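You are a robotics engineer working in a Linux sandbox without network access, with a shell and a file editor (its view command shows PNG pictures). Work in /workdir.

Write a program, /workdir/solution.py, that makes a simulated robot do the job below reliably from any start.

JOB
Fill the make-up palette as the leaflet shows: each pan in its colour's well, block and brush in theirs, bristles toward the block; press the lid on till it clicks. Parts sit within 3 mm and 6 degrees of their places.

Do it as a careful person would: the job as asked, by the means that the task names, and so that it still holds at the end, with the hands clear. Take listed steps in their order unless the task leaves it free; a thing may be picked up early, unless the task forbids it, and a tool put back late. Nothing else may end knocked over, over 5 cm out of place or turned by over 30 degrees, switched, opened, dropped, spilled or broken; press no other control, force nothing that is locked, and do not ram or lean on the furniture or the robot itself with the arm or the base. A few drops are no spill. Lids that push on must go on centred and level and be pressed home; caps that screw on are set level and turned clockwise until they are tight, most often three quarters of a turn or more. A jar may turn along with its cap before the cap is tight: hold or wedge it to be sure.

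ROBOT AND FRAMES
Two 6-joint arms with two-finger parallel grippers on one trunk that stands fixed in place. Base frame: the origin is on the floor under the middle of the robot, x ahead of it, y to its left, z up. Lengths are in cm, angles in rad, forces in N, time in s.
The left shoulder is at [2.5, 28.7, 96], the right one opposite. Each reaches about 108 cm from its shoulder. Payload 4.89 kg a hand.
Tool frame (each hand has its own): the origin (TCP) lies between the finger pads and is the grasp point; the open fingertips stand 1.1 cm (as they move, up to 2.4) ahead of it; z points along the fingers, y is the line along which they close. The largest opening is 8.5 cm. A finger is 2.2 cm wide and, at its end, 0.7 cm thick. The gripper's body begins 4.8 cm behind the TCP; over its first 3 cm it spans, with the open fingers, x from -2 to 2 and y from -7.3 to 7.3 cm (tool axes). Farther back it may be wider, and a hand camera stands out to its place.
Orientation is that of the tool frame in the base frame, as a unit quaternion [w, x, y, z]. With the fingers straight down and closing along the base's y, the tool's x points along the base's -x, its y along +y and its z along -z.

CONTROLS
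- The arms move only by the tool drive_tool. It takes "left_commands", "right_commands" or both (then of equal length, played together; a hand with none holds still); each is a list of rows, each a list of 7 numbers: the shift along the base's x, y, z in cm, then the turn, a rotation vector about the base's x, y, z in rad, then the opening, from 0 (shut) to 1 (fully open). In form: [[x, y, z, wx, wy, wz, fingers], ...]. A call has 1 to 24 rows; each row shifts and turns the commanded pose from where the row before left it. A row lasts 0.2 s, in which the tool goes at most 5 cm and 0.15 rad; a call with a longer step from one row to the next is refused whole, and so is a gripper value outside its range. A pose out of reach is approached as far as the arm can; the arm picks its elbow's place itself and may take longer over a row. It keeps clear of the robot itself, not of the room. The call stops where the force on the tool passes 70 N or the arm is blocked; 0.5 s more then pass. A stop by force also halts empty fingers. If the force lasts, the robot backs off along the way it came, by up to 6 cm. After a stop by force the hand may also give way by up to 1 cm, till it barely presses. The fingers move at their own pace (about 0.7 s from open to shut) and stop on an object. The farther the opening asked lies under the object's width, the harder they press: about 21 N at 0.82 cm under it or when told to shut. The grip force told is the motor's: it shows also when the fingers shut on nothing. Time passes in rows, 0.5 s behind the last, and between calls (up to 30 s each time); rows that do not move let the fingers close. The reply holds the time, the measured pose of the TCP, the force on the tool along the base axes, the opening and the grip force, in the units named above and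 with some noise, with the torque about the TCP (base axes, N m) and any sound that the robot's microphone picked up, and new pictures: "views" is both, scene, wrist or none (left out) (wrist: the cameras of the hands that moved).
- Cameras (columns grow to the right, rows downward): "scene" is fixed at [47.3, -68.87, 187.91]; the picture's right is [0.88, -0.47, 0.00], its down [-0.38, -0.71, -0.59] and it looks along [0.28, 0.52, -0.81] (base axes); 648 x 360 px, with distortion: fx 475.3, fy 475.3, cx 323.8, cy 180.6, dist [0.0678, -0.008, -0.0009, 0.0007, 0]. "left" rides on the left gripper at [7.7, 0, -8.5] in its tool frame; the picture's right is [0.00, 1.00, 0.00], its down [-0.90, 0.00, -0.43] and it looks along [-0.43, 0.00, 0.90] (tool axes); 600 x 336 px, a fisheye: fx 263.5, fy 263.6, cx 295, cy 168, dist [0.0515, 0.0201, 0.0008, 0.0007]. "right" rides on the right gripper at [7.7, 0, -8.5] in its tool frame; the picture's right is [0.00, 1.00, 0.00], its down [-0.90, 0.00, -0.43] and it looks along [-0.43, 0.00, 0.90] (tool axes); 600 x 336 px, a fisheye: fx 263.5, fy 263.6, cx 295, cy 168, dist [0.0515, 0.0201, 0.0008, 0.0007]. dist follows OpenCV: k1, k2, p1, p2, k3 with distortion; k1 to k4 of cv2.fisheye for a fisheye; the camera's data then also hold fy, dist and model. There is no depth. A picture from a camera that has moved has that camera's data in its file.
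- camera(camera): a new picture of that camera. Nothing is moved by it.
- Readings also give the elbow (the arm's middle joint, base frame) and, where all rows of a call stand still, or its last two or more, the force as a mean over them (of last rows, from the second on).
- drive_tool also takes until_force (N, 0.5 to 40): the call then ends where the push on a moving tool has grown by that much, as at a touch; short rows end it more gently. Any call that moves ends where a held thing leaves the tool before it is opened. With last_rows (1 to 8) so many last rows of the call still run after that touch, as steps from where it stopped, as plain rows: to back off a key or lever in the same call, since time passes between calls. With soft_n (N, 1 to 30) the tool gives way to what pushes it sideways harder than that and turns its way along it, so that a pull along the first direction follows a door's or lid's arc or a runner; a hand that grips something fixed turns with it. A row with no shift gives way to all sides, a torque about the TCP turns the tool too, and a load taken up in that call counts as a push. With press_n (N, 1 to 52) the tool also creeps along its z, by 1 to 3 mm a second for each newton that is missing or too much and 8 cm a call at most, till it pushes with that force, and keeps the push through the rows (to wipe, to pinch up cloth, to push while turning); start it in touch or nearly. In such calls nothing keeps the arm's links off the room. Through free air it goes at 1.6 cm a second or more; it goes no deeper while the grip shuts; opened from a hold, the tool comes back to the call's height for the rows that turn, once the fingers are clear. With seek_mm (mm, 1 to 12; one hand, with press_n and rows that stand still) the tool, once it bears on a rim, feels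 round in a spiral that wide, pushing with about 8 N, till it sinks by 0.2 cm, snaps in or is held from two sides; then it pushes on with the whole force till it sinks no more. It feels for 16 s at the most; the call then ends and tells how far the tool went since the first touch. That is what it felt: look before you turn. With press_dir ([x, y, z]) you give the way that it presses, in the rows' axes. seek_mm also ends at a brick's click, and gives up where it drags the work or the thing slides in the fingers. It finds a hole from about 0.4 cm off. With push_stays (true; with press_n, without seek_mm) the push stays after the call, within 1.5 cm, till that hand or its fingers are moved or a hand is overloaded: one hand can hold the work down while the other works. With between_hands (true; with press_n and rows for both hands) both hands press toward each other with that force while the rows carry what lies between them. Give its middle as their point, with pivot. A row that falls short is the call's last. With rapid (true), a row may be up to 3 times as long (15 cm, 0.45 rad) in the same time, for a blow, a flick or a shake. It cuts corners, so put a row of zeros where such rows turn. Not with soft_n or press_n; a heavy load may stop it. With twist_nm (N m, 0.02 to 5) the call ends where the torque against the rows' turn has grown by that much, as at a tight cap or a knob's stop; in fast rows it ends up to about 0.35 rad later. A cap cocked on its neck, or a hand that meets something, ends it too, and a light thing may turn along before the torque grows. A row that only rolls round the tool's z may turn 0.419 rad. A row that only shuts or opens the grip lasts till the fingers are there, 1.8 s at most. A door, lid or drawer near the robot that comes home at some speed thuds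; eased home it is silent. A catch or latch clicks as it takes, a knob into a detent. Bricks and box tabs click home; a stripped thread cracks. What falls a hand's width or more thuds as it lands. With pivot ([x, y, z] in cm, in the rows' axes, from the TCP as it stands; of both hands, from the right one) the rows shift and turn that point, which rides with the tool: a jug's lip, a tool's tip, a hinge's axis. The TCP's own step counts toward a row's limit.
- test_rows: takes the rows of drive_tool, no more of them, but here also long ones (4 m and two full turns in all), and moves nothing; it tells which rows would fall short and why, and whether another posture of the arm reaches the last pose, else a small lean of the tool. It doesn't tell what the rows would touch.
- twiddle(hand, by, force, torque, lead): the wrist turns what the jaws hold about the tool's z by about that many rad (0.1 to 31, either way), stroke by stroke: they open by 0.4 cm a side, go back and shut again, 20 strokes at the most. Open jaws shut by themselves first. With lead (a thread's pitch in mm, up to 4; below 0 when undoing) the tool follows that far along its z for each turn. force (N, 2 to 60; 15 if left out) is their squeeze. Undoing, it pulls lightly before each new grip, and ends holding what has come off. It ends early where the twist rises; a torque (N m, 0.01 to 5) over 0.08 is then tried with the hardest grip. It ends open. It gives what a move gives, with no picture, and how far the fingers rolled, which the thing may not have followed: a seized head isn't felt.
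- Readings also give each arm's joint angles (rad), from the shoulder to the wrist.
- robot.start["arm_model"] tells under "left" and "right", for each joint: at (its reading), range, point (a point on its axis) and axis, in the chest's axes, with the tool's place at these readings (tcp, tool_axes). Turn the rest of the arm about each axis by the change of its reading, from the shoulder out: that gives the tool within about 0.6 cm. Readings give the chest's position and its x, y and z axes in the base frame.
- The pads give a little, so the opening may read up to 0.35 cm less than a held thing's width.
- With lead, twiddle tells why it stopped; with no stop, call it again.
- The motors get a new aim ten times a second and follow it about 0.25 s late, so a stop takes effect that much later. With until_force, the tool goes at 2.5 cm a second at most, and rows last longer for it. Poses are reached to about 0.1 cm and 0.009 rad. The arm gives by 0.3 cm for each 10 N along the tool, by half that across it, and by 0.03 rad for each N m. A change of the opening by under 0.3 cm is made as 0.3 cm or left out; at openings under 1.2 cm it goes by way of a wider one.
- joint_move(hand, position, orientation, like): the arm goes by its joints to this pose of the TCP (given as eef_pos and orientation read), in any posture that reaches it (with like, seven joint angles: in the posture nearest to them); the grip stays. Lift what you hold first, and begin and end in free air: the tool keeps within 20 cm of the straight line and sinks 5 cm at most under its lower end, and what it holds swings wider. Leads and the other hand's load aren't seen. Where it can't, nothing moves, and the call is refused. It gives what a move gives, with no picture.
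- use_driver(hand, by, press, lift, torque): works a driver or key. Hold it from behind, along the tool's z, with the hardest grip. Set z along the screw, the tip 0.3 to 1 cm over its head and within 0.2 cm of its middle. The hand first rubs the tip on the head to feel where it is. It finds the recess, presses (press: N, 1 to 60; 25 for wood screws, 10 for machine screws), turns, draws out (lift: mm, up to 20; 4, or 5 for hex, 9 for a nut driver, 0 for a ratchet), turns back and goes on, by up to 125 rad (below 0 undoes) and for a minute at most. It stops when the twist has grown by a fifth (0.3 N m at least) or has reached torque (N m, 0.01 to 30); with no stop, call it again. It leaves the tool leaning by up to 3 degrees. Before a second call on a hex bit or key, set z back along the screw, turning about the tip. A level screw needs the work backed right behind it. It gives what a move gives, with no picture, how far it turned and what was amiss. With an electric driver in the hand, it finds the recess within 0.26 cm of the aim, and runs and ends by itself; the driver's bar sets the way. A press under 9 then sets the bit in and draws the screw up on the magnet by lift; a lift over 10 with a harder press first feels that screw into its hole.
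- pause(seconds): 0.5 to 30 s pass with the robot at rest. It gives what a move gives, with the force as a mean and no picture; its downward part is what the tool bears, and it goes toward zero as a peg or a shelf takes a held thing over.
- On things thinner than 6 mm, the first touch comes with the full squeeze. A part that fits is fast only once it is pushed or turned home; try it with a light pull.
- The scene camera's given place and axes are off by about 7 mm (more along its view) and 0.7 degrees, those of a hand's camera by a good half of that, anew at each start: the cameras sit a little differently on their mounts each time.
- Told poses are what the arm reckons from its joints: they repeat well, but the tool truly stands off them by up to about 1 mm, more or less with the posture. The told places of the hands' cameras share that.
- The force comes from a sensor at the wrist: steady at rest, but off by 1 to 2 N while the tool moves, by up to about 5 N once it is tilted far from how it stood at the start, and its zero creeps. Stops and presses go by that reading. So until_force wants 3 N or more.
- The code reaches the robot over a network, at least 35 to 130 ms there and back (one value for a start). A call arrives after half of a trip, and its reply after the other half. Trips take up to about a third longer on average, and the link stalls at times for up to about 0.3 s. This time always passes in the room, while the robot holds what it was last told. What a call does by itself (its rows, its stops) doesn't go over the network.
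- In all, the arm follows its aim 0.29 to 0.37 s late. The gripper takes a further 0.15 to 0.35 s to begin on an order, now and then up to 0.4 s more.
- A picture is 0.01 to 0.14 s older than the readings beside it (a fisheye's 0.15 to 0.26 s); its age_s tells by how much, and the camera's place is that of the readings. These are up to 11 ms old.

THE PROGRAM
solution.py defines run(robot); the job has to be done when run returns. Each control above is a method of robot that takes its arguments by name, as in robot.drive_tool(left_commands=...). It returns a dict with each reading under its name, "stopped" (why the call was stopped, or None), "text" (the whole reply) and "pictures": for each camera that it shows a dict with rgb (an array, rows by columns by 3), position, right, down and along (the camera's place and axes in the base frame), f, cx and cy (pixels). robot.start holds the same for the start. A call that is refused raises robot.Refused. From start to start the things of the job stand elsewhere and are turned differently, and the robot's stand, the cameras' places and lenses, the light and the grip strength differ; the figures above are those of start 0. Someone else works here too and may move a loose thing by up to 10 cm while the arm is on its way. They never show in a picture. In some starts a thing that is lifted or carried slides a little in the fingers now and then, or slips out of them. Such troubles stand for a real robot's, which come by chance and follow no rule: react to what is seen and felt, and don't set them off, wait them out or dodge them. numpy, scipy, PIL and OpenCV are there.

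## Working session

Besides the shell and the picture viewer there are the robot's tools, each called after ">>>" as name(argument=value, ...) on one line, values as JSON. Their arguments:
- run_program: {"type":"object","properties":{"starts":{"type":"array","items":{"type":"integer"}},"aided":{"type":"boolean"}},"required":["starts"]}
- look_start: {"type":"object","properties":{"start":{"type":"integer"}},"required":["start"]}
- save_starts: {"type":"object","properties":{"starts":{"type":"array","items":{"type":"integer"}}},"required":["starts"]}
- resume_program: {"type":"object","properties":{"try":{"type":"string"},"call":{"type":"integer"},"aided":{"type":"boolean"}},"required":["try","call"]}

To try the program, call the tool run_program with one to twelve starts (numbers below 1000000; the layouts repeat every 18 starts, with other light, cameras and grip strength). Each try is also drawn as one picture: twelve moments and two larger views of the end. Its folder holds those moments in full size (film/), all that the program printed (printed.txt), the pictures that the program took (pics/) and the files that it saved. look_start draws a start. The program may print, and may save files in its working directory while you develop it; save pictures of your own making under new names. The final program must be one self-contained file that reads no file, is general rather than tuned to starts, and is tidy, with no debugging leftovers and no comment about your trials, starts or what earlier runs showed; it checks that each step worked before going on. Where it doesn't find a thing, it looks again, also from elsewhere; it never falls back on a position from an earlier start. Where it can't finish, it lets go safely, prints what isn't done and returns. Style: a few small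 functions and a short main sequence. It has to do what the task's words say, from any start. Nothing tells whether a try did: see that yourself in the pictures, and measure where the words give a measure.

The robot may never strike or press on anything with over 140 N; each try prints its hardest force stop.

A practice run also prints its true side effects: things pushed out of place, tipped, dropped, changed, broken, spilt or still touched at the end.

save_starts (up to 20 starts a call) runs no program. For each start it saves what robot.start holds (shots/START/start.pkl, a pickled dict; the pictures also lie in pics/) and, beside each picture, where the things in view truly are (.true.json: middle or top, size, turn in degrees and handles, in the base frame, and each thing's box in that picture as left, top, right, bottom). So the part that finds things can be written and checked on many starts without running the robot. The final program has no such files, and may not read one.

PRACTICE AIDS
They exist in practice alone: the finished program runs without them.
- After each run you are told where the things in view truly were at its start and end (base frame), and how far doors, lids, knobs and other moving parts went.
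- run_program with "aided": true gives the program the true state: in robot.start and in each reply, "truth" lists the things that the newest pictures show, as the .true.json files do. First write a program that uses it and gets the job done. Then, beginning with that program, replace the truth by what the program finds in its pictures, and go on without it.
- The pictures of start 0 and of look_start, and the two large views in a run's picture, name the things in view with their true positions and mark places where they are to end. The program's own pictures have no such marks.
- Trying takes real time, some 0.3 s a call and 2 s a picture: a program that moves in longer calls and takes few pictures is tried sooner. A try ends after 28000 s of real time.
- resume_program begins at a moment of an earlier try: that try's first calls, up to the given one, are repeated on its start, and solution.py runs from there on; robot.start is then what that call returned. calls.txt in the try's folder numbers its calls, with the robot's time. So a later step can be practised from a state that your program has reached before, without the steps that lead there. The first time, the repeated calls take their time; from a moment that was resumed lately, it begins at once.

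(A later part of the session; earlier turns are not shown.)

```bash
cd /workdir && ls && wc -l src/* && cat src/a_base.py && cat tl.py
```

```text
built.py
cal0.py
data
geo.py
lib0.py
lib1.py
m1.py
m2.py
m3.py
pics
runs
shots
solution.py
src
start0
t1.py
t2.py
t3.py
t4.py
t5.py
t6.py
t7.py
t8.py
t9.py
tl.py
tmp
  121 src/a_base.py
   38 src/arm.py
  375 src/b_see.py
  146 src/c_scene.py
  159 src/d_arm.py
  116 src/e_plan.py
  955 total
"""Fill the make-up palette as its leaflet shows and press the lid on.

Lengths are in cm and angles in degrees. A pose is a 4x4 matrix; a thing's own
frame has its origin in the middle of its underside.
"""
import itertools
from collections import namedtuple

import cv2
import numpy as np
from scipy.ndimage import gaussian_filter1d, grey_closing, maximum_filter, minimum_filter
from scipy.optimize import least_squares
from scipy.spatial.transform import Rotation

# ----------------------------------------------------------------- the things

LEAFLET_ROWS = (('black', 'brown', 'beige', 'white'),
                ('pink', 'red', 'orange', 'yellow'),
                ('purple', 'blue', 'teal', 'green'))
PANS = [name for row in LEAFLET_ROWS for name in row]
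PARTS = PANS + ['brush', 'block']
TRAYS = ['left tray', 'right tray']
SIZE = {**dict.fromkeys(PANS, (2.8, 2.8, 1.3)), **dict.fromkeys(TRAYS, (16, 24, 1.27)),
        'block': (4, 4, 1.5), 'brush': (5, 1, 1.2), 'case': (24.4, 15.2, 1.2), 'lid': (24.4, 15.2, 2.4)}
PLATE_TOP, PLATE_HALF, WELL_FLOOR, WELL_PLAY = 1.2, (11.85, 7.27), 0.7, 0.07
# Places in the case's frame: x, y, z and yaw. The brush's bristles point along its own x.
SEAT = {name: (3.8 - 4.4 * i, 4.4 - 4.4 * j, WELL_FLOOR, 0)
        for j, row in enumerate(LEAFLET_ROWS) for i, name in enumerate(row)}
SEAT.update(block=(8.6, 3.8, WELL_FLOOR, 0), brush=(8.6, -3.43, PLATE_TOP, 90), lid=(0, 0, 0.8, 0))
SAME_AFTER = {**dict.fromkeys(PANS + ['block'], 90), 'lid': 180, 'brush': 360}
PEGS, PEG_HALF, PEG_TOP = list(itertools.product((7.9, 9.3), (-1.3, -4.7))), (0.15, 0.3), 2.0
BRISTLE_TIP = 4.7
HANDLE_HALF, HANDLE_TOP = (2.5, 0.5), 3.75
TRAY_FLOOR, TRAY_WALL = 0.4, 0.4
LEAFLET_HALF_WIDTH, LEAFLET_LEAN = 21, 20
USUAL_TABLE = 74.0

# Red, green and blue as a share of the case's light plate.
COLOUR = {'black': (0.30, 0.31, 0.32), 'brown': (0.54, 0.39, 0.31), 'beige': (0.88, 0.76, 0.62),
          'white': (1.10, 1.14, 1.15), 'pink': (1.04, 0.74, 0.89), 'red': (0.86, 0.34, 0.37),
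          'orange': (1.03, 0.63, 0.34), 'yellow': (0.96, 0.84, 0.30), 'purple': (0.64, 0.46, 0.88),
          'blue': (0.35, 0.50, 0.91), 'teal': (0.31, 0.69, 0.70), 'green': (0.43, 0.80, 0.46),
          'block': (1.05, 0.99, 0.86), 'bristles': (0.76, 0.55, 0.37), 'handle': (0.41, 0.34, 0.41)}


# ------------------------------------------------------------------- geometry

def turn(axis, angle):
    return Rotation.from_euler(axis, angle, degrees=True).as_matrix()


def frame(place=(0, 0, 0), axes=np.eye(3)):
    pose = np.eye(4)
    pose[:3, :3], pose[:3, 3] = axes, place
    return pose


def flat(x, y, z, yaw=0):
    return frame((x, y, z), turn('z', yaw))


def nudge(step):
    """The pose of a shift and a rotation vector."""
    return frame(step[:3], Rotation.from_rotvec(step[3:6]).as_matrix())


def apply(pose, points):
    return np.asarray(points, float) @ pose[:3, :3].T + pose[:3, 3]


def inverse(pose):
    return frame(-pose[:3, 3] @ pose[:3, :3], pose[:3, :3].T)


def yaw_of(pose):
    return np.degrees(np.arctan2(pose[1, 0] - pose[0, 1], pose[0, 0] + pose[1, 1]))


def lean_of(pose):
    return np.degrees(np.arccos(min(pose[2, 2], 1)))


def distance(one, other):
    """Between two poses, in plan."""
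    return np.linalg.norm(one[:2, 3] - other[:2, 3])


def wrap(angle, period=360):
    return (angle + period / 2) % period - period / 2


def grid(half_x, half_y, step):
    """Points of a plane, as an array of rows (y) by columns (x) by 3."""
    nx, ny = round(half_x / step), round(half_y / step)
    x, y = np.meshgrid(np.arange(-nx, nx + 1) * step, np.arange(-ny, ny + 1) * step)
    return np.dstack([x, y, np.zeros_like(x)])


def outside(points, half, centre=(0, 0)):
    """How far points lie outside a rectangle, in plan; negative within."""
    over = np.abs(points[..., :2] - centre) - half[:2]
    return np.linalg.norm(np.maximum(over, 0), axis=-1) + np.minimum(over.max(-1), 0)


def rectangle(centre, half, spacing, corner=0.3, sign=1):
    """Points along a level rectangle's sides, each with its outward normal: n by 6."""
    edges = []
    for across, side in itertools.product((0, 1), (-1, 1)):
        reach = half[1 - across] - corner
        for along in np.linspace(-reach, reach, max(2, round(2 * reach / spacing) + 1)):
            edge = np.r_[centre, 0., 0, 0]
            edge[across] += side * half[across]
            edge[1 - across] += along
            edge[3 + across] = side * sign
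            edges.append(edge)
    return np.array(edges)


def tip_length(gap):
    """How far the fingertips stand ahead of the TCP."""
    return np.interp(gap, (2.8, 4.3, 6.5, 8.5), (2.37, 2.19, 1.75, 1.05))
import sys,pickle,glob,numpy as np,cv2
from PIL import Image
G={}
def build():
    return '\n\n'.join(open(f).read() for f in sorted(glob.glob('/workdir/src/[a-z]_*.py')))
exec(compile(build(),'built.py','exec'),globals())
open('/workdir/built.py','w').write(build())
def toolpose(r,side):
    w,x,y,z=r[side+'_orientation']; return frame(r[side+'_eef_pos'],Rotation.from_quat([x,y,z,w]).as_matrix())
def mk(r,side=None,mount=np.eye(4),white=200):
    side=side or list(r['pictures'])[0]
    if side=='scene': return View(r['pictures'][side])
    return View(r['pictures'][side],mount,white,toolpose(r,side),r[side+'_finger_gap'])
def data(s): return pickle.load(open(f'/workdir/data/v{s}.pkl','rb'))
def truth(V):
    T={}
    for r in V.values():
        for t in r['truth']: T[t['name'].replace(' pan','').replace('palette ','').replace('blending ','').replace('lip ','').replace(' refill','')]=t
    return T
def sheet(ims,n,f='tmp/sheet.png'):
    ims=[np.clip(i,0,255).astype(np.uint8) for i in ims]; ims=[np.dstack([i]*3) if i.ndim==2 else i for i in ims]
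    while len(ims)%n: ims.append(np.zeros_like(ims[0]))
    Image.fromarray(np.vstack([np.hstack(ims[i:i+n]) for i in range(0,len(ims),n)])).save('/workdir/'+f)
def mstr(m): return f"{m[:3,3].round(2)} {np.degrees(Rotation.from_matrix(m[:3,:3]).as_rotvec()).round(2)}"
def pstr(p): return f"{p[:3,3].round(2)} yaw {yaw_of(p):.2f} lean {lean_of(p):.1f}"
np.set_printoptions(suppress=True,linewidth=200)

def mkc(r,c):
    side=list(r['pictures'])[0]; return mk(r,side,c[side],c['w'+side])
def tpose(T,n):
    t=T[n]; p=flat(*t['centre'][:2],t['foot_top_z'][0],t['yaw'])
    return p@flat(0,-1.1,0,90) if n=='brush' else p
```

```bash
cd /workdir && cat src/b_see.py
```

```text
# ------------------------------------------------------------------- pictures

class View:
    """A picture with its camera. `mount` is the error of the camera's seat, `white` the plate's colour."""

    def __init__(self, picture, mount=np.eye(4), white=200, tool=None, gap=0):
        self.lens, self.mount, self.white, self.tool, self.gap = picture, mount, white, tool, gap
        self.rgb = picture['rgb'].astype(np.float32)
        self.told = frame(picture['position'], np.array([picture[k] for k in ('right', 'down', 'along')]).T)

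    def eye(self):
        return (self.told @ self.mount)[:3, 3]

    def pixels(self, points):
        x, y, z = np.moveaxis(apply(inverse(self.told @ self.mount), points), -1, 0)
        lens, k = self.lens, self.lens['dist']
        if lens.get('model') == 'fisheye':
            radius = np.hypot(x, y) + 1e-9
            angle = np.minimum(np.arctan2(radius, z), 1.5)
            scale = angle * np.polyval([*k[::-1], 1], angle ** 2) / radius
            u, v = x * scale, y * scale
        else:
            x, y = x / z, y / z
            square = x * x + y * y
            scale = np.polyval([k[4], k[1], k[0], 1], np.minimum(square, 2))
            u = x * scale + 2 * k[2] * x * y + k[3] * (square + 2 * x * x)
            v = y * scale + 2 * k[3] * x * y + k[2] * (square + 2 * y * y)
        return np.stack([lens['f'] * u + lens['cx'], lens['fy'] * v + lens['cy']], -1)

    def sample(self, pixels):
        where = pixels.astype(np.float32).reshape(len(pixels), -1, 2)
        colours = cv2.remap(self.rgb, where, None, cv2.INTER_CUBIC, borderMode=cv2.BORDER_REPLICATE)
        return ((np.maximum(colours, 0) + 8) / self.white).astype(np.float32).reshape(*pixels.shape[:-1], 3)

    def colours(self, points):
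        return self.sample(self.pixels(points))

    def sees(self, points):
        """Which points lie in the picture and not behind the camera's own fingers."""
        pixels, size = self.pixels(points), np.array(self.rgb.shape[1::-1])
        seen = ((pixels > 3) & (pixels < size - 4)).all(-1) & (np.linalg.norm(pixels - size / 2, axis=-1) < 305)
        if self.tool is None:
            return seen
        eye = apply(inverse(self.tool), self.eye())
        ray = apply(inverse(self.tool), points) - eye
        for face in (1.2, -1.2):
            share = (face - eye[0]) / np.minimum(ray[..., 0], -1e-6)
            side = np.abs(eye[1] + share * ray[..., 1]) - self.gap / 2
            back = tip_length(self.gap) + 0.15 - eye[2] - share * ray[..., 2]
            finger = (back > 0) & (side > -0.15) & (side < 1.1 + 0.35 * back)
            seen &= ~((share < 1) & (finger | (back > 3.7)))
        return seen


def likeness(colours, name, spread=0.13):
    """From 1 for a named colour in any usual light to 0 for another one."""
    red, green, blue = np.moveaxis(np.log(colours / COLOUR[name]), -1, 0)
    hue = ((red - green) ** 2 + (blue - green) ** 2) / spread ** 2
    return np.exp(-0.5 * (hue + ((red + green + blue) / 3 / 0.55) ** 2))


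def warmth(colours):
    """About 0 on white things and 1 on the wooden table."""
    return np.log(colours[..., 0] / colours[..., 2]) / 0.4


# -------------------------------------------------------------- fitting edges
# Each of the first functions turns colour profiles, taken across an edge from
# within, into a signal that rises where the edge lies.

def darker(profiles):
    return -profiles.mean(-1)


def lighter(profiles):
    return np.minimum(profiles.mean(-1), 0.6)


def warmer(profiles):
    return 0.3 * np.clip(warmth(profiles), 0, 1)


def dark_line(profiles):
    shade = np.log(profiles.mean(-1))
    return 0.25 * np.cumsum(np.maximum(grey_closing(shade, (1, 29)) - shade, 0), axis=1)


def leaving(colour):
    """The edge of a face of this colour, whatever lies beyond it."""
    def signal(profiles):
        change = np.log(profiles / colour)
        shade = change.mean(-1, keepdims=True)
        return 0.3 * np.tanh(np.linalg.norm(change - 0.4 * shade, axis=-1) / 0.45)
    return signal


def find_edges(view, pose, edges, signal, reach):
    """Look up to `reach` to either side of a model's edge points for the edge in the picture.

    Gives the model's points that were found, their pixels and the edge's normals there.
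    """
    points, normals = apply(pose, edges[:, :3]), edges[:, 3:] @ pose[:3, :3].T
    at = view.pixels(points)
    along = view.pixels(points + 0.01 * np.cross(pose[:3, 2], normals)) - at
    along /= np.linalg.norm(along, axis=1, keepdims=True) + 1e-12
    across = along[:, ::-1] * (1, -1)
    scale = ((view.pixels(points + 0.01 * normals) - at) * across).sum(1) / 0.01
    across *= np.sign(scale)[:, None]
    limit = np.clip(reach * np.abs(scale), 2, 25)
    steps = np.arange(-limit.max() - 5, limit.max() + 5, 0.25)
    lines = at[:, None] + steps[:, None] * across[:, None]
    profiles = sum(view.sample(lines + k * along[:, None]) for k in (-1.5, 0, 1.5)) / 3
    slope = 4 * gaussian_filter1d(signal(profiles), 2.0, axis=1, order=1)
    peaks = (slope == maximum_filter(slope, (1, 5))) & (np.abs(steps) <= limit[:, None])
    best, rows = np.where(peaks, slope, 0).argmax(1).clip(1, len(steps) - 2), np.arange(len(at))
    before, top, after = (slope[rows, best + k] for k in (-1, 0, 1))
    offset = steps[best] + 0.125 * (before - after) / np.minimum(before - 2 * top + after, -1e-6)
    good = peaks[rows, best] & (top > 0.012) & view.sees(points)
    return edges[good, :3], (at + offset[:, None] * across)[good], across[good]


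def misfit(view, pose, found):
    """How far, in pixels, the found edges lie outside the model's."""
    points, pixels, normals = found
    return ((pixels - view.pixels(apply(pose, points))) * normals).sum(1)


LEVEL = np.array([1, 1, 0, 0, 0, 0.3])
SPACE = np.array([1, 1, 1, 0.3, 0.3, 0.3])


def fit(views, guess, model, reaches, doubt=LEVEL):
    """Move a model until its edges lie on the pictures'. Gives its pose and the share that fits.

    `model(view, pose)` lists edges with their signals. `doubt` is how far the guess may be off in
    its three shifts and three turns (rad). Blur makes all edges seem a little farther in or out;
    that much is fitted along.
    """
    x = np.zeros(7)
    for reach in reaches:
        pose = guess @ nudge(x[:6] * doubt)
        wanted = [(view, edges, signal) for view in views for edges, signal in model(view, pose)]
        found = [(view, find_edges(view, pose, edges, signal, reach)) for view, edges, signal in wanted]

        def errors(x):
            return np.concatenate([misfit(view, guess @ nudge(x[:6] * doubt), hits) - x[6] for view, hits in found])

        x = least_squares(lambda x: np.r_[soften(errors(x), 0.4 + 3 * reach), x], x).x
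    pose = guess @ nudge(x[:6] * doubt)
    visible = sum(max(view.sees(apply(pose, edges[:, :3])).sum(), 0.3 * len(edges)) for view, edges, _ in wanted)
    return pose, (np.abs(errors(x)) < 1.2).sum() / visible


def soften(errors, scale):
    """Residuals whose squares grow only slowly beyond `scale`, so that strays count little."""
    return np.sign(errors) * scale * np.sqrt(np.log1p((errors / scale) ** 2))


# --------------------------------------------------------------------- models

def silhouette(view, pose, half, bottom, top, spacing, corner):
    """A box's outline: the foot of the sides that face the camera and the top of the others."""
    edges = rectangle((0, 0, top), half, spacing, corner)
    edges[((apply(inverse(pose), view.eye()) - edges[:, :3]) * edges[:, 3:]).sum(1) > 0, 2] = bottom
    return edges


def face_colour(view, pose, height):
    return np.median(view.colours(apply(pose, grid(0.7, 0.7, 0.1) + (0, 0, height))), axis=(0, 1))


def pan_model(view, pose):
    return [(rectangle((0, 0, 1.3), (1.315, 1.315), 0.2), leaving(face_colour(view, pose, 1.3)))]


def block_model(view, pose):
    return [(rectangle((0, 0, 1.42), (1.9, 1.9), 0.25, 0.5), leaving(face_colour(view, pose, 1.5)))]


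def brush_model(view, pose):
    return [(silhouette(view, pose, (2.48, 0.48), 0.05, 1.15, 0.2, 0.2), lighter)]


def lid_model(view, pose):
    return [(rectangle((0, 0, 0.1), (12.15, 7.55), 0.4, 1.3), dark_line),
            (silhouette(view, pose, HANDLE_HALF, 2.45, HANDLE_TOP - 0.05, 0.15, 0.25), lighter)]


def tray_model(view, pose):
    return [(silhouette(view, pose, (8, 12), 0.3, 1.2, 0.5, 1.8), warmer)]


def case_model(filled=()):
    """The light plate's outline and its empty wells."""
    edges = [rectangle((0, 0, PLATE_TOP), PLATE_HALF, 0.6, corner=1.2)]
    for name in PANS + ['block']:
        if name not in filled:
            half = (SIZE[name][0] + WELL_PLAY) / 2
            edges.append(rectangle((*SEAT[name][:2], PLATE_TOP), (half, half), 0.5, corner=0.4, sign=-1))
    return lambda view, pose: [(np.vstack(edges), darker)]


MODEL = {**dict.fromkeys(PANS, pan_model), **dict.fromkeys(TRAYS, tray_model),
         'block': block_model, 'brush': brush_model, 'lid': lid_model}


# ------------------------------------------------------------------ searching

def plane(centre, half, height, step):
    return grid(*half, step) + (*centre[:2], height)


def spun(image, yaw, flags=0):
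    """A map of the table turned about its middle."""
    size = np.array(image.shape[1::-1])
    spin = cv2.getRotationMatrix2D(tuple((size - 1) / 2), float(yaw), 1)
    return cv2.warpAffine(image, spin, tuple(size), flags=cv2.INTER_LINEAR | flags, borderMode=cv2.BORDER_REPLICATE)


def search(views, points, skip, maps, patterns, yaws, height):
    """Slide and turn patterns over a level plane as the views show it. Gives the best score and pose.

    `maps(colours)` gives one map for each of `patterns(local points)`. A pattern is a pair of masks:
    where its map should be high and where low. `skip` marks points that belong to other things.
    `height` is that of the plane above the thing's underside.
    """
    step = points[0, 1, 0] - points[0, 0, 0]
    seen = [view.sees(points) & ~skip for view in views]
    layers = sum(np.array(maps(view.colours(points))) * mask for view, mask in zip(views, seen))
    layers, known = np.float32(layers / np.maximum(sum(seen), 1)), np.float32(sum(seen) > 0)
    around = grid(23, 23, step)
    radius = np.linalg.norm(around[np.any(patterns(around), axis=(0, 1))], axis=-1).max()
    kernels = [[np.float32(mask / mask.sum()) for mask in masks] for masks in patterns(grid(radius, radius, step))]

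    def mean(layer, kernel):
        total, share = (cv2.filter2D(image, -1, kernel, borderType=cv2.BORDER_CONSTANT) for image in (layer, known))
        return total / np.maximum(share, 1e-3), share

    best = -1, None
    for yaw in yaws:
        score = 1
        for layer, pair in zip(layers, kernels):
            (high, share), (low, other) = (mean(layer, spun(kernel, -yaw)) for kernel in pair)
            score = score * np.maximum(high - low, 0) * np.clip(np.minimum(share, other) / 0.8, 0, 1) ** 2
        if score.max() > best[0]:
            best = score.max(), flat(*points.reshape(-1, 3)[score.argmax()] - (0, 0, height), yaw)
    return best


def search_case(view, points, yaws):
    """The best match of the light plate with its dark wells and rim, as score and pose."""
    step = points[0, 1, 0] - points[0, 0, 0]
    shade, seen = view.colours(points).min(-1), view.sees(points)
    shade[~seen] = np.median(shade)
    shade -= cv2.GaussianBlur(shade, (0, 0), 3 / step)
    local = grid(14.5, 14.5, step)
    rim = outside(local, PLATE_HALF)
    wells = np.min([outside(local, np.array(SIZE[name]) / 2, SEAT[name][:2]) for name in PANS + ['block']], axis=0)
    plate, inside = cv2.GaussianBlur(np.float32((rim < 0) & (wells > 0)), (0, 0), 1), rim < 0.3
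    pattern, best = (plate - plate[inside].mean()) * inside, (-1, None)
    for yaw in yaws:
        match, energy = (cv2.filter2D(image, -1, spun(np.float32(kernel), -yaw), borderType=cv2.BORDER_CONSTANT)
                         for image, kernel in ((shade, pattern), (shade ** 2, inside)))
        score = match / np.sqrt((energy + 0.003 * inside.sum()) * (pattern ** 2).sum())
        if score.max() > best[0]:
            best = score.max(), flat(*points.reshape(-1, 3)[score.argmax()] - (0, 0, PLATE_TOP), yaw)
    return best


def wood(colours):
    return np.clip(warmth(colours), 0, 1)


def search_tray(views, points, skip):
    def patterns(local):
        rim = outside(local, (8, 12))
        return [((rim > 0) & (rim < 1.5), (rim < 0) & (rim > -1.5))]

    return search(views, points, skip, lambda colours: [wood(colours)], patterns, range(-90, 90, 3), 1.0)


def search_leaflet(views, points, skip):
    """The leaflet's foot is a long line with wood before it and beside its ends. Its x points back."""
    def patterns(local):
        paper = outside(local, (2, LEAFLET_HALF_WIDTH), (2, 0))
        near, end = local[..., 0] < 1.5, np.abs(local[..., 1]) > LEAFLET_HALF_WIDTH - 3
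        table, sheet = near & (paper > 0) & (paper < 1.2), near & (paper < 0)
        return [(table, sheet), (table & end, sheet & end)]

    return search(views, points, skip, lambda colours: [wood(colours)] * 2, patterns, range(-20, 21), 0)


def darkness(colours):
    """How much darker than their surroundings narrow things are; glints on them don't count."""
    shade = minimum_filter(np.log(colours.mean(-1)), 3)
    return np.clip(grey_closing(shade, 21) - shade, 0, 0.8)


def search_brush(views, points, skip):
    def patterns(local):
        handle, tuft = outside(local, (2.4, 0.45)), outside(local, (0.5, 0.35), (BRISTLE_TIP - 0.6, 0))
        return [(handle < 0, (handle > 0.6) & (handle < 1.4)), (tuft < 0, (tuft > 0.4) & (tuft < 1))]

    return search(views, points, skip, lambda colours: [darkness(colours), likeness(colours, 'bristles', 0.1)],
                  patterns, range(-180, 180, 6), 1.0)


def search_lid(views, points, skip):
    """The clear lid is found by its purple handle."""
    def patterns(local):
        handle = outside(local, HANDLE_HALF)
        return [(handle < 0, (handle > 0.6) & (handle < 1.6))] * 2

    return search(views, points, skip, lambda colours: [darkness(colours), likeness(colours, 'handle')],
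                  patterns, range(-90, 90, 3), HANDLE_TOP - 0.3)


def squareness(shade, size):
    """High in the middle of an upright square, `size` pixels wide, with four edges and a plain inside."""
    length, inner, sides = round(0.75 * size), (round(0.68 * size),) * 2, []
    for axis in (0, 1):
        mean = cv2.blur(shade, (1, length) if axis else (length, 1))
        slope = np.linalg.norm(np.roll(mean, 1, axis) - np.roll(mean, -1, axis), axis=-1)
        slope = maximum_filter(slope, (1, 3) if axis else (3, 1))
        sides += [np.roll(slope, side * round(size / 2), axis) for side in (-1, 1)]
    edge = 4 / sum(1 / (side + 1e-3) for side in sides)
    spread = np.sqrt(np.maximum(cv2.blur(shade ** 2, inner) - cv2.blur(shade, inner) ** 2, 0).sum(-1))
    return edge / (edge + 0.1 + 2 * spread)


def search_squares(view, points, skip, names):
    """For each of these pans, or for the block: the best square of its colour, as score and pose."""
    size = round(0.96 * SIZE[names[0]][0] / (points[0, 1, 0] - points[0, 0, 0]))
    colours, yaws = view.colours(points), np.arange(-45, 45, 6)
    shade = np.log(colours + 0.06)
    scores = np.array([spun(squareness(spun(shade, yaw), size), yaw, cv2.WARP_INVERSE_MAP) for yaw in yaws])
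    whole = cv2.blur(np.float32(view.sees(points)), (size, size), borderType=cv2.BORDER_CONSTANT) > 0.97
    best, face, found = scores.max(0) * whole * ~skip, cv2.blur(colours, (size // 2,) * 2), {}
    for name in names:
        score = best * np.sqrt(likeness(face, name))
        row, column = np.unravel_index(score.argmax(), score.shape)
        pose = flat(*points[row, column] - (0, 0, SIZE[name][2]), yaws[scores[:, row, column].argmax()])
        found[name] = score[row, column], pose
    return found


def calibrate(views, case):
    """Fit a hand camera's mount to several of its pictures of the empty case, whose height is known.

    Gives the mount, the case's pose and the number of pictures that agree.
    """
    model, found = case_model(), {}
    near = plane(case[:3, 3], (16, 16), case[2, 3] + PLATE_TOP, 0.25)
    for view in views:
        guess = search_case(view, near, yaw_of(case) + np.arange(-3, 4))[1]
        pose, share = fit([view], guess, model, (0.6, 0.4, 0.2), SPACE)
        if share > 0.7 and distance(pose, case) < 5:
            found[view] = find_edges(view, pose, *model(view, pose)[0], 0.15)

    def errors(x):
        for view in views:
            view.mount = nudge(x[:6])
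        return [misfit(view, case @ flat(x[6], x[7], 0, x[8]), hits) - x[9] for view, hits in found.items()]

    def residuals(x):
        return np.concatenate(errors(x) + [x * (1, 1, 1, 50, 50, 50, 0.01, 0.01, 0.01, 1)])

    x = least_squares(residuals, least_squares(residuals, np.zeros(10)).x, loss='cauchy', f_scale=0.6).x
    agreeing = sum(np.median(np.abs(misses)) < 0.7 for misses in errors(x))
    return nudge(x[:6]), case @ flat(x[6], x[7], 0, x[8]), agreeing


def plate_colour(views, case):
    points = apply(case, rectangle((0, 0, PLATE_TOP), (11.35, 6.7), 0.5)[:, :3])
    return np.median(np.vstack([(view.colours(points) * view.white)[view.sees(points)] for view in views]), axis=0)
```

```bash
cd /workdir && cat src/c_scene.py src/d_arm.py
```

```text
# ---------------------------------------------------------------- the table top

class Scene:
    """Where each thing was last seen, and what is already in its place."""

    def __init__(self):
        self.height, self.poses, self.sightings, self.seated = USUAL_TABLE, {}, {}, set()
        self.spots = np.zeros((0, 3))

    def seat(self, name):
        return self.poses['case'] @ flat(*SEAT[name])

    def off_seat(self, name, pose):
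        """How far (cm) and by what angle a pose is from the thing's place."""
        offset = inverse(self.seat(name)) @ pose
        return np.linalg.norm(offset[:3, 3]), max(abs(wrap(yaw_of(offset), SAME_AFTER[name])), lean_of(offset))

    def within(self, points, names, margin=0.0):
        hit = np.zeros(points.shape[:-1], bool)
        for name in self.poses.keys() & names:
            local = apply(inverse(self.poses[name]), points)
            if name == 'leaflet':
                hit |= (local[..., 0] > 0.5) & (np.abs(local[..., 1]) < LEAFLET_HALF_WIDTH + 0.3 * local[..., 0] - 1)
            else:
                hit |= outside(local, np.array(SIZE[name]) / 2) < margin
        return hit

    def support(self, point):
        """The height of what a part lies on there."""
        for names, rise in ((TRAYS, TRAY_FLOOR), (['case'], PLATE_TOP), (['lid'], SIZE['lid'][2])):
            if self.within(point, names):
                return self.height + rise
        return self.height

    def obstacles(self, name, points):
        """How far points are from one thing. Heights are better known than places, so they count more."""
        pose = self.seat(name) if name in self.seated else self.poses[name]
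        local = apply(inverse(pose), points)
        if name == 'leaflet':
            front = local[:, 2] * np.tan(np.radians(LEAFLET_LEAN)) - local[:, 0]
            return np.maximum(front, np.abs(local[:, 1]) - LEAFLET_HALF_WIDTH) - 0.3

        def box(half, top, centre=(0, 0)):
            return np.maximum(outside(local, half, centre), 3 * (local[:, 2] - top))

        half, top = np.array(SIZE[name]) / 2, SIZE[name][2]
        if name in TRAYS:
            rim = outside(local, half - 1.5) - 1.5
            wall = np.maximum(np.abs(rim + TRAY_WALL / 2) - TRAY_WALL / 2, 3 * (local[:, 2] - top))
            return np.minimum(wall, box(half, TRAY_FLOOR - 0.1))
        if name == 'case':
            return np.min([box(half, top - 0.15)] + [box(PEG_HALF, PEG_TOP, peg) + 0.2 for peg in PEGS], axis=0)
        if name == 'lid':
            return np.minimum(box(half, top), box(HANDLE_HALF, HANDLE_TOP))
        if name == 'brush':
            return box((BRISTLE_TIP / 2 + half[0] / 2, half[1]), top, (BRISTLE_TIP / 2 - half[0] / 2, 0))
        return box(half, top)

    def clearance(self, points, but=None):
        """The least distance from points to the table or to anything on it, except one thing."""
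        gaps = [self.obstacles(name, points).min() for name in self.poses if name != but]
        return min(gaps + [3 * (points[:, 2].min() - self.height + 0.1)])

    def find_fixtures(self, views):
        """The leaflet, the trays and the lid, and the bare spots of table where a part can be put down."""
        case = self.poses['case'][:3, 3]

        def area(shift, half, height, step=0.25):
            points = plane(case + (*shift, 0), half, self.height + height, step)
            return points, self.within(points, ['case'], 0.3)

        self.keep('leaflet', *search_leaflet(views, *area((12, 0), (14, 45), 0)), least=0.15)
        for name, side in zip(TRAYS, (1, -1)):
            score, pose = search_tray(views, *area((-3, 28 * side), (30, 27), 1))
            self.keep(name, score, fit(views, pose, tray_model, (0.8, 0.4, 0.2))[0], least=0.4)
        score, pose = search_lid(views, *area((-12, 0), (24, 30), HANDLE_TOP - 0.3, 0.2))
        self.keep('lid', score, fit(views, pose, lid_model, (1, 0.5, 0.3, 0.15))[0], least=0.12)
        points, _ = area((-10, 0), (24, 45), 0, 1)
        bare = np.max([(np.abs(warmth(view.colours(points)) - 1.05) < 0.45) & view.sees(points) for view in views], axis=0)
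        self.spots = points[::2, ::2][minimum_filter(bare, 7, mode='constant')[::2, ::2]]

    def keep(self, name, score, pose, least):
        if score >= least:
            self.poses[name] = pose
        return score >= least

    def candidates(self, view, centre, radius, names):
        """The best match in one view for each of these parts, as score and pose."""
        found = {}
        for group in ([name for name in names if name in PANS], ['block'], ['brush']):
            if group and group[0] in names:
                height = self.height + (1.1 if group == ['brush'] else SIZE[group[0]][2]) + TRAY_FLOOR / 2
                points = plane(centre, (radius, radius), height, 0.15 if group == ['brush'] else 0.1)
                skip = self.within(points, ['leaflet']) | self.within(points, self.seated, 0.3)
                if group == ['brush']:
                    score, pose = search_brush([view], points, skip)
                    found['brush'] = 1.4 * score, pose
                else:
                    found.update(search_squares(view, points, skip, group))
        return found

    def rest(self, name, view, pose):
        """Slide a pose along the line of sight until the part lies on what is beneath it."""
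        top = apply(pose, (0, 0, SIZE[name][2]))
        ray = (view.eye() - top) / (view.eye() - top)[2]
        return flat(*ray * (self.support(top) - pose[2, 3])) @ pose

    def find_parts(self, views, centre, radius, names):
        """Note where the views show these parts. Gives the names of those that they show."""
        sighted = {name: [] for name in names}
        for view in views:
            for name, (score, pose) in self.candidates(view, centre, radius, names).items():
                if score > 0.15:
                    pose, share = fit([view], self.rest(name, view, pose), MODEL[name], (0.4, 0.2, 0.1))
                    known = name in self.poses and distance(pose, self.poses[name]) < 1.5
                    sighted[name].append((score * share * plainness(view, pose, name) + 0.15 * known, view, pose))
        found = []
        for name, sightings in sighted.items():
            score, _, pose = max(sightings, key=lambda sighting: sighting[0], default=(0, 0, 0))
            if score > (0.45 if name in self.poses or name == 'white' else 0.25):
                self.note(name, pose, [view for _, view, other in sightings if distance(other, pose) < 1.5])
                found.append(name)
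        return found

    def note(self, name, pose, views):
        """Fit a part to these views and to earlier ones; two of them tell whether it lies flat."""
        earlier = self.sightings.get(name, []) if name in self.poses and distance(pose, self.poses[name]) < 1.5 else []
        self.sightings[name] = (earlier + views)[-3:]
        self.poses[name] = pose
        if len(self.sightings[name]) > 1:
            free, share = fit(self.sightings[name], pose, MODEL[name], (0.6, 0.4, 0.2, 0.1), SPACE)
            if share > 0.8 and name != 'brush' and (lean_of(free) > 12 or abs(free[2, 3] - pose[2, 3]) > 0.6):
                self.poses[name] = free

    def forget(self, name):
        self.poses.pop(name, None)
        self.sightings.pop(name, None)
        self.seated.discard(name)


def plainness(view, pose, name):
    """The share of a pan's or the block's top that has one colour; an empty well has a dot in it."""
    if name == 'brush':
        return 1
    face = np.log(view.colours(apply(pose, grid(*[0.36 * SIZE[name][0]] * 2, 0.1) + (0, 0, SIZE[name][2]))))
    return np.mean(np.abs(face - np.median(face, axis=(0, 1))).max(-1) < 0.25) ** 2
# ------------------------------------------------------------------- the arms

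DOWN = turn('y', 180)
FULL_OPENING = 8.52
TRAVEL = 5.0


class Trouble(Exception):
    """A step didn't work as meant."""


def tool_axes(yaw, tilt, roll=0):
    """Fingers down; tilted, they point along `yaw` and the camera sinks."""
    return turn('ZYX', (yaw, -tilt, roll)) @ DOWN


def hand_points(gap):
    """Points on the fingers, the knuckles, the body and the camera, in the tool frame."""
    tip, sides = tip_length(gap), (-1, 1)
    fingers = [(x, side * (gap / 2 + share * thick), tip - back)
               for back, thick in ((0, 0.7), (0.4, 0.8), (0.8, 0.9), (1.4, 1.1), (3, 1.7), (4.5, 3.2))
               for x in np.linspace(-1.1, 1.1, 5) for share in (0, 0.5, 1) for side in sides]
    knuckles = [(2 * x, side * (6.35 + 0.11 * gap), z) for x in sides for side in sides for z in (-5.5, -7.8)]
    body = [(4.2 * np.cos(a), 4.2 * np.sin(a), z) for a in np.arange(8) * np.pi / 4 for z in (-7, -14, -22)]
    camera = [(x, y, -7.3) for x in (6, 9.5) for y in (-2, 0, 2)]
    return np.array(fingers + knuckles + body + camera)


def raised(pose, by):
    return flat(0, 0, by) @ pose


class Arm:
    def __init__(self, robot, side, scene):
        self.robot, self.side, self.scene = robot, side, scene
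        self.reading, self.opening = robot.start, 1.0
        self.mount, self.white = np.eye(4), 200
        self.camera = inverse(self.pose()) @ View(robot.start['pictures'][side]).told
        model = robot.start['arm_model'][side]
        points, axes = np.array(model['point']), np.array(model['axis'])

        def link(one, other, axis):
            return np.linalg.norm(np.cross(points[one] - points[other], axes[axis]))

        self.shoulder = points[0] + robot.start['chest position']
        self.span, self.wrist = link(3, 1, 1) + link(4, 3, 1), link(5, 6, 6)
        self.offset, self.hand = (points[5] - points[0]) @ axes[1], abs((model['tcp'] - points[5]) @ axes[6])
        self.outward = 1 if side == 'left' else -1

    def pose(self):
        w, x, y, z = self.reading[self.side + '_orientation']
        return frame(self.reading[self.side + '_eef_pos'], Rotation.from_quat((x, y, z, w)).as_matrix())

    def gap(self):
        return self.reading[self.side + '_finger_gap']

    def heading(self, pose):
        x, y, _ = pose[:3, 3] - self.hand * pose[:3, 2] - self.shoulder
        return np.degrees(np.arctan2(y, x) - np.arcsin(self.offset / max(np.hypot(x, y), 20)))

    def reaches(self, pose):
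        """Whether the arm gets there without stretching out fully or winding up its wrist."""
        heading = self.heading(pose)
        elbow_axis = np.array([-np.sin(np.radians(heading)), np.cos(np.radians(heading)), 0])
        wrist = np.cross(pose[:3, 2], elbow_axis)
        wrist /= np.linalg.norm(wrist)
        arm = pose[:3, 3] - self.hand * pose[:3, 2] - self.wrist * wrist - self.offset * elbow_axis - self.shoulder
        return np.linalg.norm(arm) < self.span - 1.3 and abs(wrap(yaw_of(pose @ frame(axes=DOWN)) - heading)) < 150

    def angles(self, pose):
        """Yaw, tilt and roll, with the yaw counted the way that the wrist winds."""
        yaw, pitch, roll = Rotation.from_matrix(pose[:3, :3] @ DOWN).as_euler('ZYX', degrees=True)
        return np.array([self.heading(pose) + wrap(yaw - self.heading(pose)), -pitch, roll])

    def line(self, start, end, step=4.5):
        """Poses from one to another, a row apart."""
        first, last = (np.r_[pose[:3, 3], self.angles(pose)] for pose in (start, end))
        count = int(max(np.linalg.norm((last - first)[:3]) / step, np.linalg.norm((last - first)[3:]) / 7.5)) + 1
        return [frame(row[:3], tool_axes(*row[3:])) for row in np.linspace(first, last, count + 1)[1:]]

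    def drive(self, poses, rest=0, picture=False, **options):
        """Go through poses, a row each, then stand for `rest` rows. Gives why it stopped early, or None."""
        rows = []
        for before, after in zip([self.pose()] + poses, poses):
            spin = Rotation.from_matrix(after[:3, :3] @ before[:3, :3].T).as_rotvec()
            rows.append([*(after - before)[:3, 3].tolist(), *spin.tolist(), self.opening])
        rows += [[0, 0, 0, 0, 0, 0, self.opening]] * rest
        for first in range(0, len(rows), 24):
            if picture and first + 24 >= len(rows):
                options['views'] = 'wrist'
            self.reading = self.robot.drive_tool(**{self.side + '_commands': rows[first:first + 24]}, **options)
            if self.reading['stopped']:
                return self.reading['stopped']

    def set_gap(self, gap):
        self.opening = float(min(gap / FULL_OPENING, 1))
        self.drive([], rest=1)

    def view(self):
        return View(self.reading['pictures'][self.side], self.mount, self.white, self.pose(), self.gap())

    def snap(self):
        self.drive([], rest=1, picture=True)
        return self.view()

    def lifted(self, pose, height):
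        """The pose, raised if need be until the hand is that far above the table."""
        lowest = apply(pose, hand_points(self.gap()))[:, 2].min()
        return raised(pose, max(self.scene.height + height - lowest, 0))

    def route(self, goal, height):
        """Up, across and down; nearer to the robot where the leaflet is in the way."""
        start, hand = self.pose(), hand_points(max(self.gap(), self.opening * FULL_OPENING))
        ends = [self.lifted(pose, height) for pose in (start, goal)]
        for back in (0, 6, 12, 18):
            corners = [start, ends[0]] + [flat(-back, 0, 0) @ pose for pose in ends] + [ends[1], goal]
            poses = [pose for one, other in zip(corners, corners[1:]) if not np.allclose(one, other)
                     for pose in self.line(one, other)]
            points = np.vstack([apply(pose, hand) for pose in poses + [goal]])
            clear = 'leaflet' not in self.scene.poses or self.scene.obstacles('leaflet', points).min() > 0
            if clear and all(self.reaches(pose) for pose in poses[1:-1]):
                break
        return poses

    def go(self, goal, height=TRAVEL, picture=False):
        """Travel to a pose over everything on the table and check that the hand got there."""
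        for _ in range(2):
            stopped = self.drive(self.route(goal, height), rest=3 * picture, picture=picture)
            if stopped:
                raise Trouble(f'the {self.side} hand was stopped: {stopped}')
            error = inverse(goal) @ self.pose()
            if np.linalg.norm(error[:3, 3]) < 0.5 and np.linalg.norm(error[:3, :3] - np.eye(3)) < 0.06:
                return self.view() if picture else None
        raise Trouble(f'the {self.side} hand fell short')

    def vantage(self, point, away, yaw=0, tilt=0):
        """A free pose from which the camera looks at a point, as near to this yaw and tilt as there is."""
        hand = hand_points(FULL_OPENING)
        choices = itertools.product(range(-60, 61, 15), range(0, 50, 5), (0, 3, 6, 10))
        for swing, more, farther in sorted(choices, key=lambda choice: abs(choice[0]) / 2 + choice[1] + 2 * choice[2]):
            axes = tool_axes(yaw + swing, tilt + more)
            pose = frame(point - axes @ apply(self.camera, (0, 0, away + farther)), axes)
            points = apply(pose, hand)
            if self.reaches(pose) and points[:, 2].min() > self.scene.height + 4.2 and self.scene.clearance(points) > 1:
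                return pose
        raise Trouble(f'the {self.side} hand has no view of {np.round(point[:2])}')

    def look(self, point, away, yaw=0, tilt=0):
        self.opening = 1.0
        return self.go(self.vantage(np.asarray(point), away, yaw, tilt), picture=True)

    def park(self):
        goal = frame((48, 42 * self.outward, self.scene.height + 22), tool_axes(0, 0))
        if distance(self.pose(), goal) > 3:
            self.go(goal)

    def lower(self, goal, force, step):
        """Move slowly to a pose. Tells whether the hand met something first."""
        return bool(self.drive(self.line(self.pose(), goal, step), until_force=force))
```

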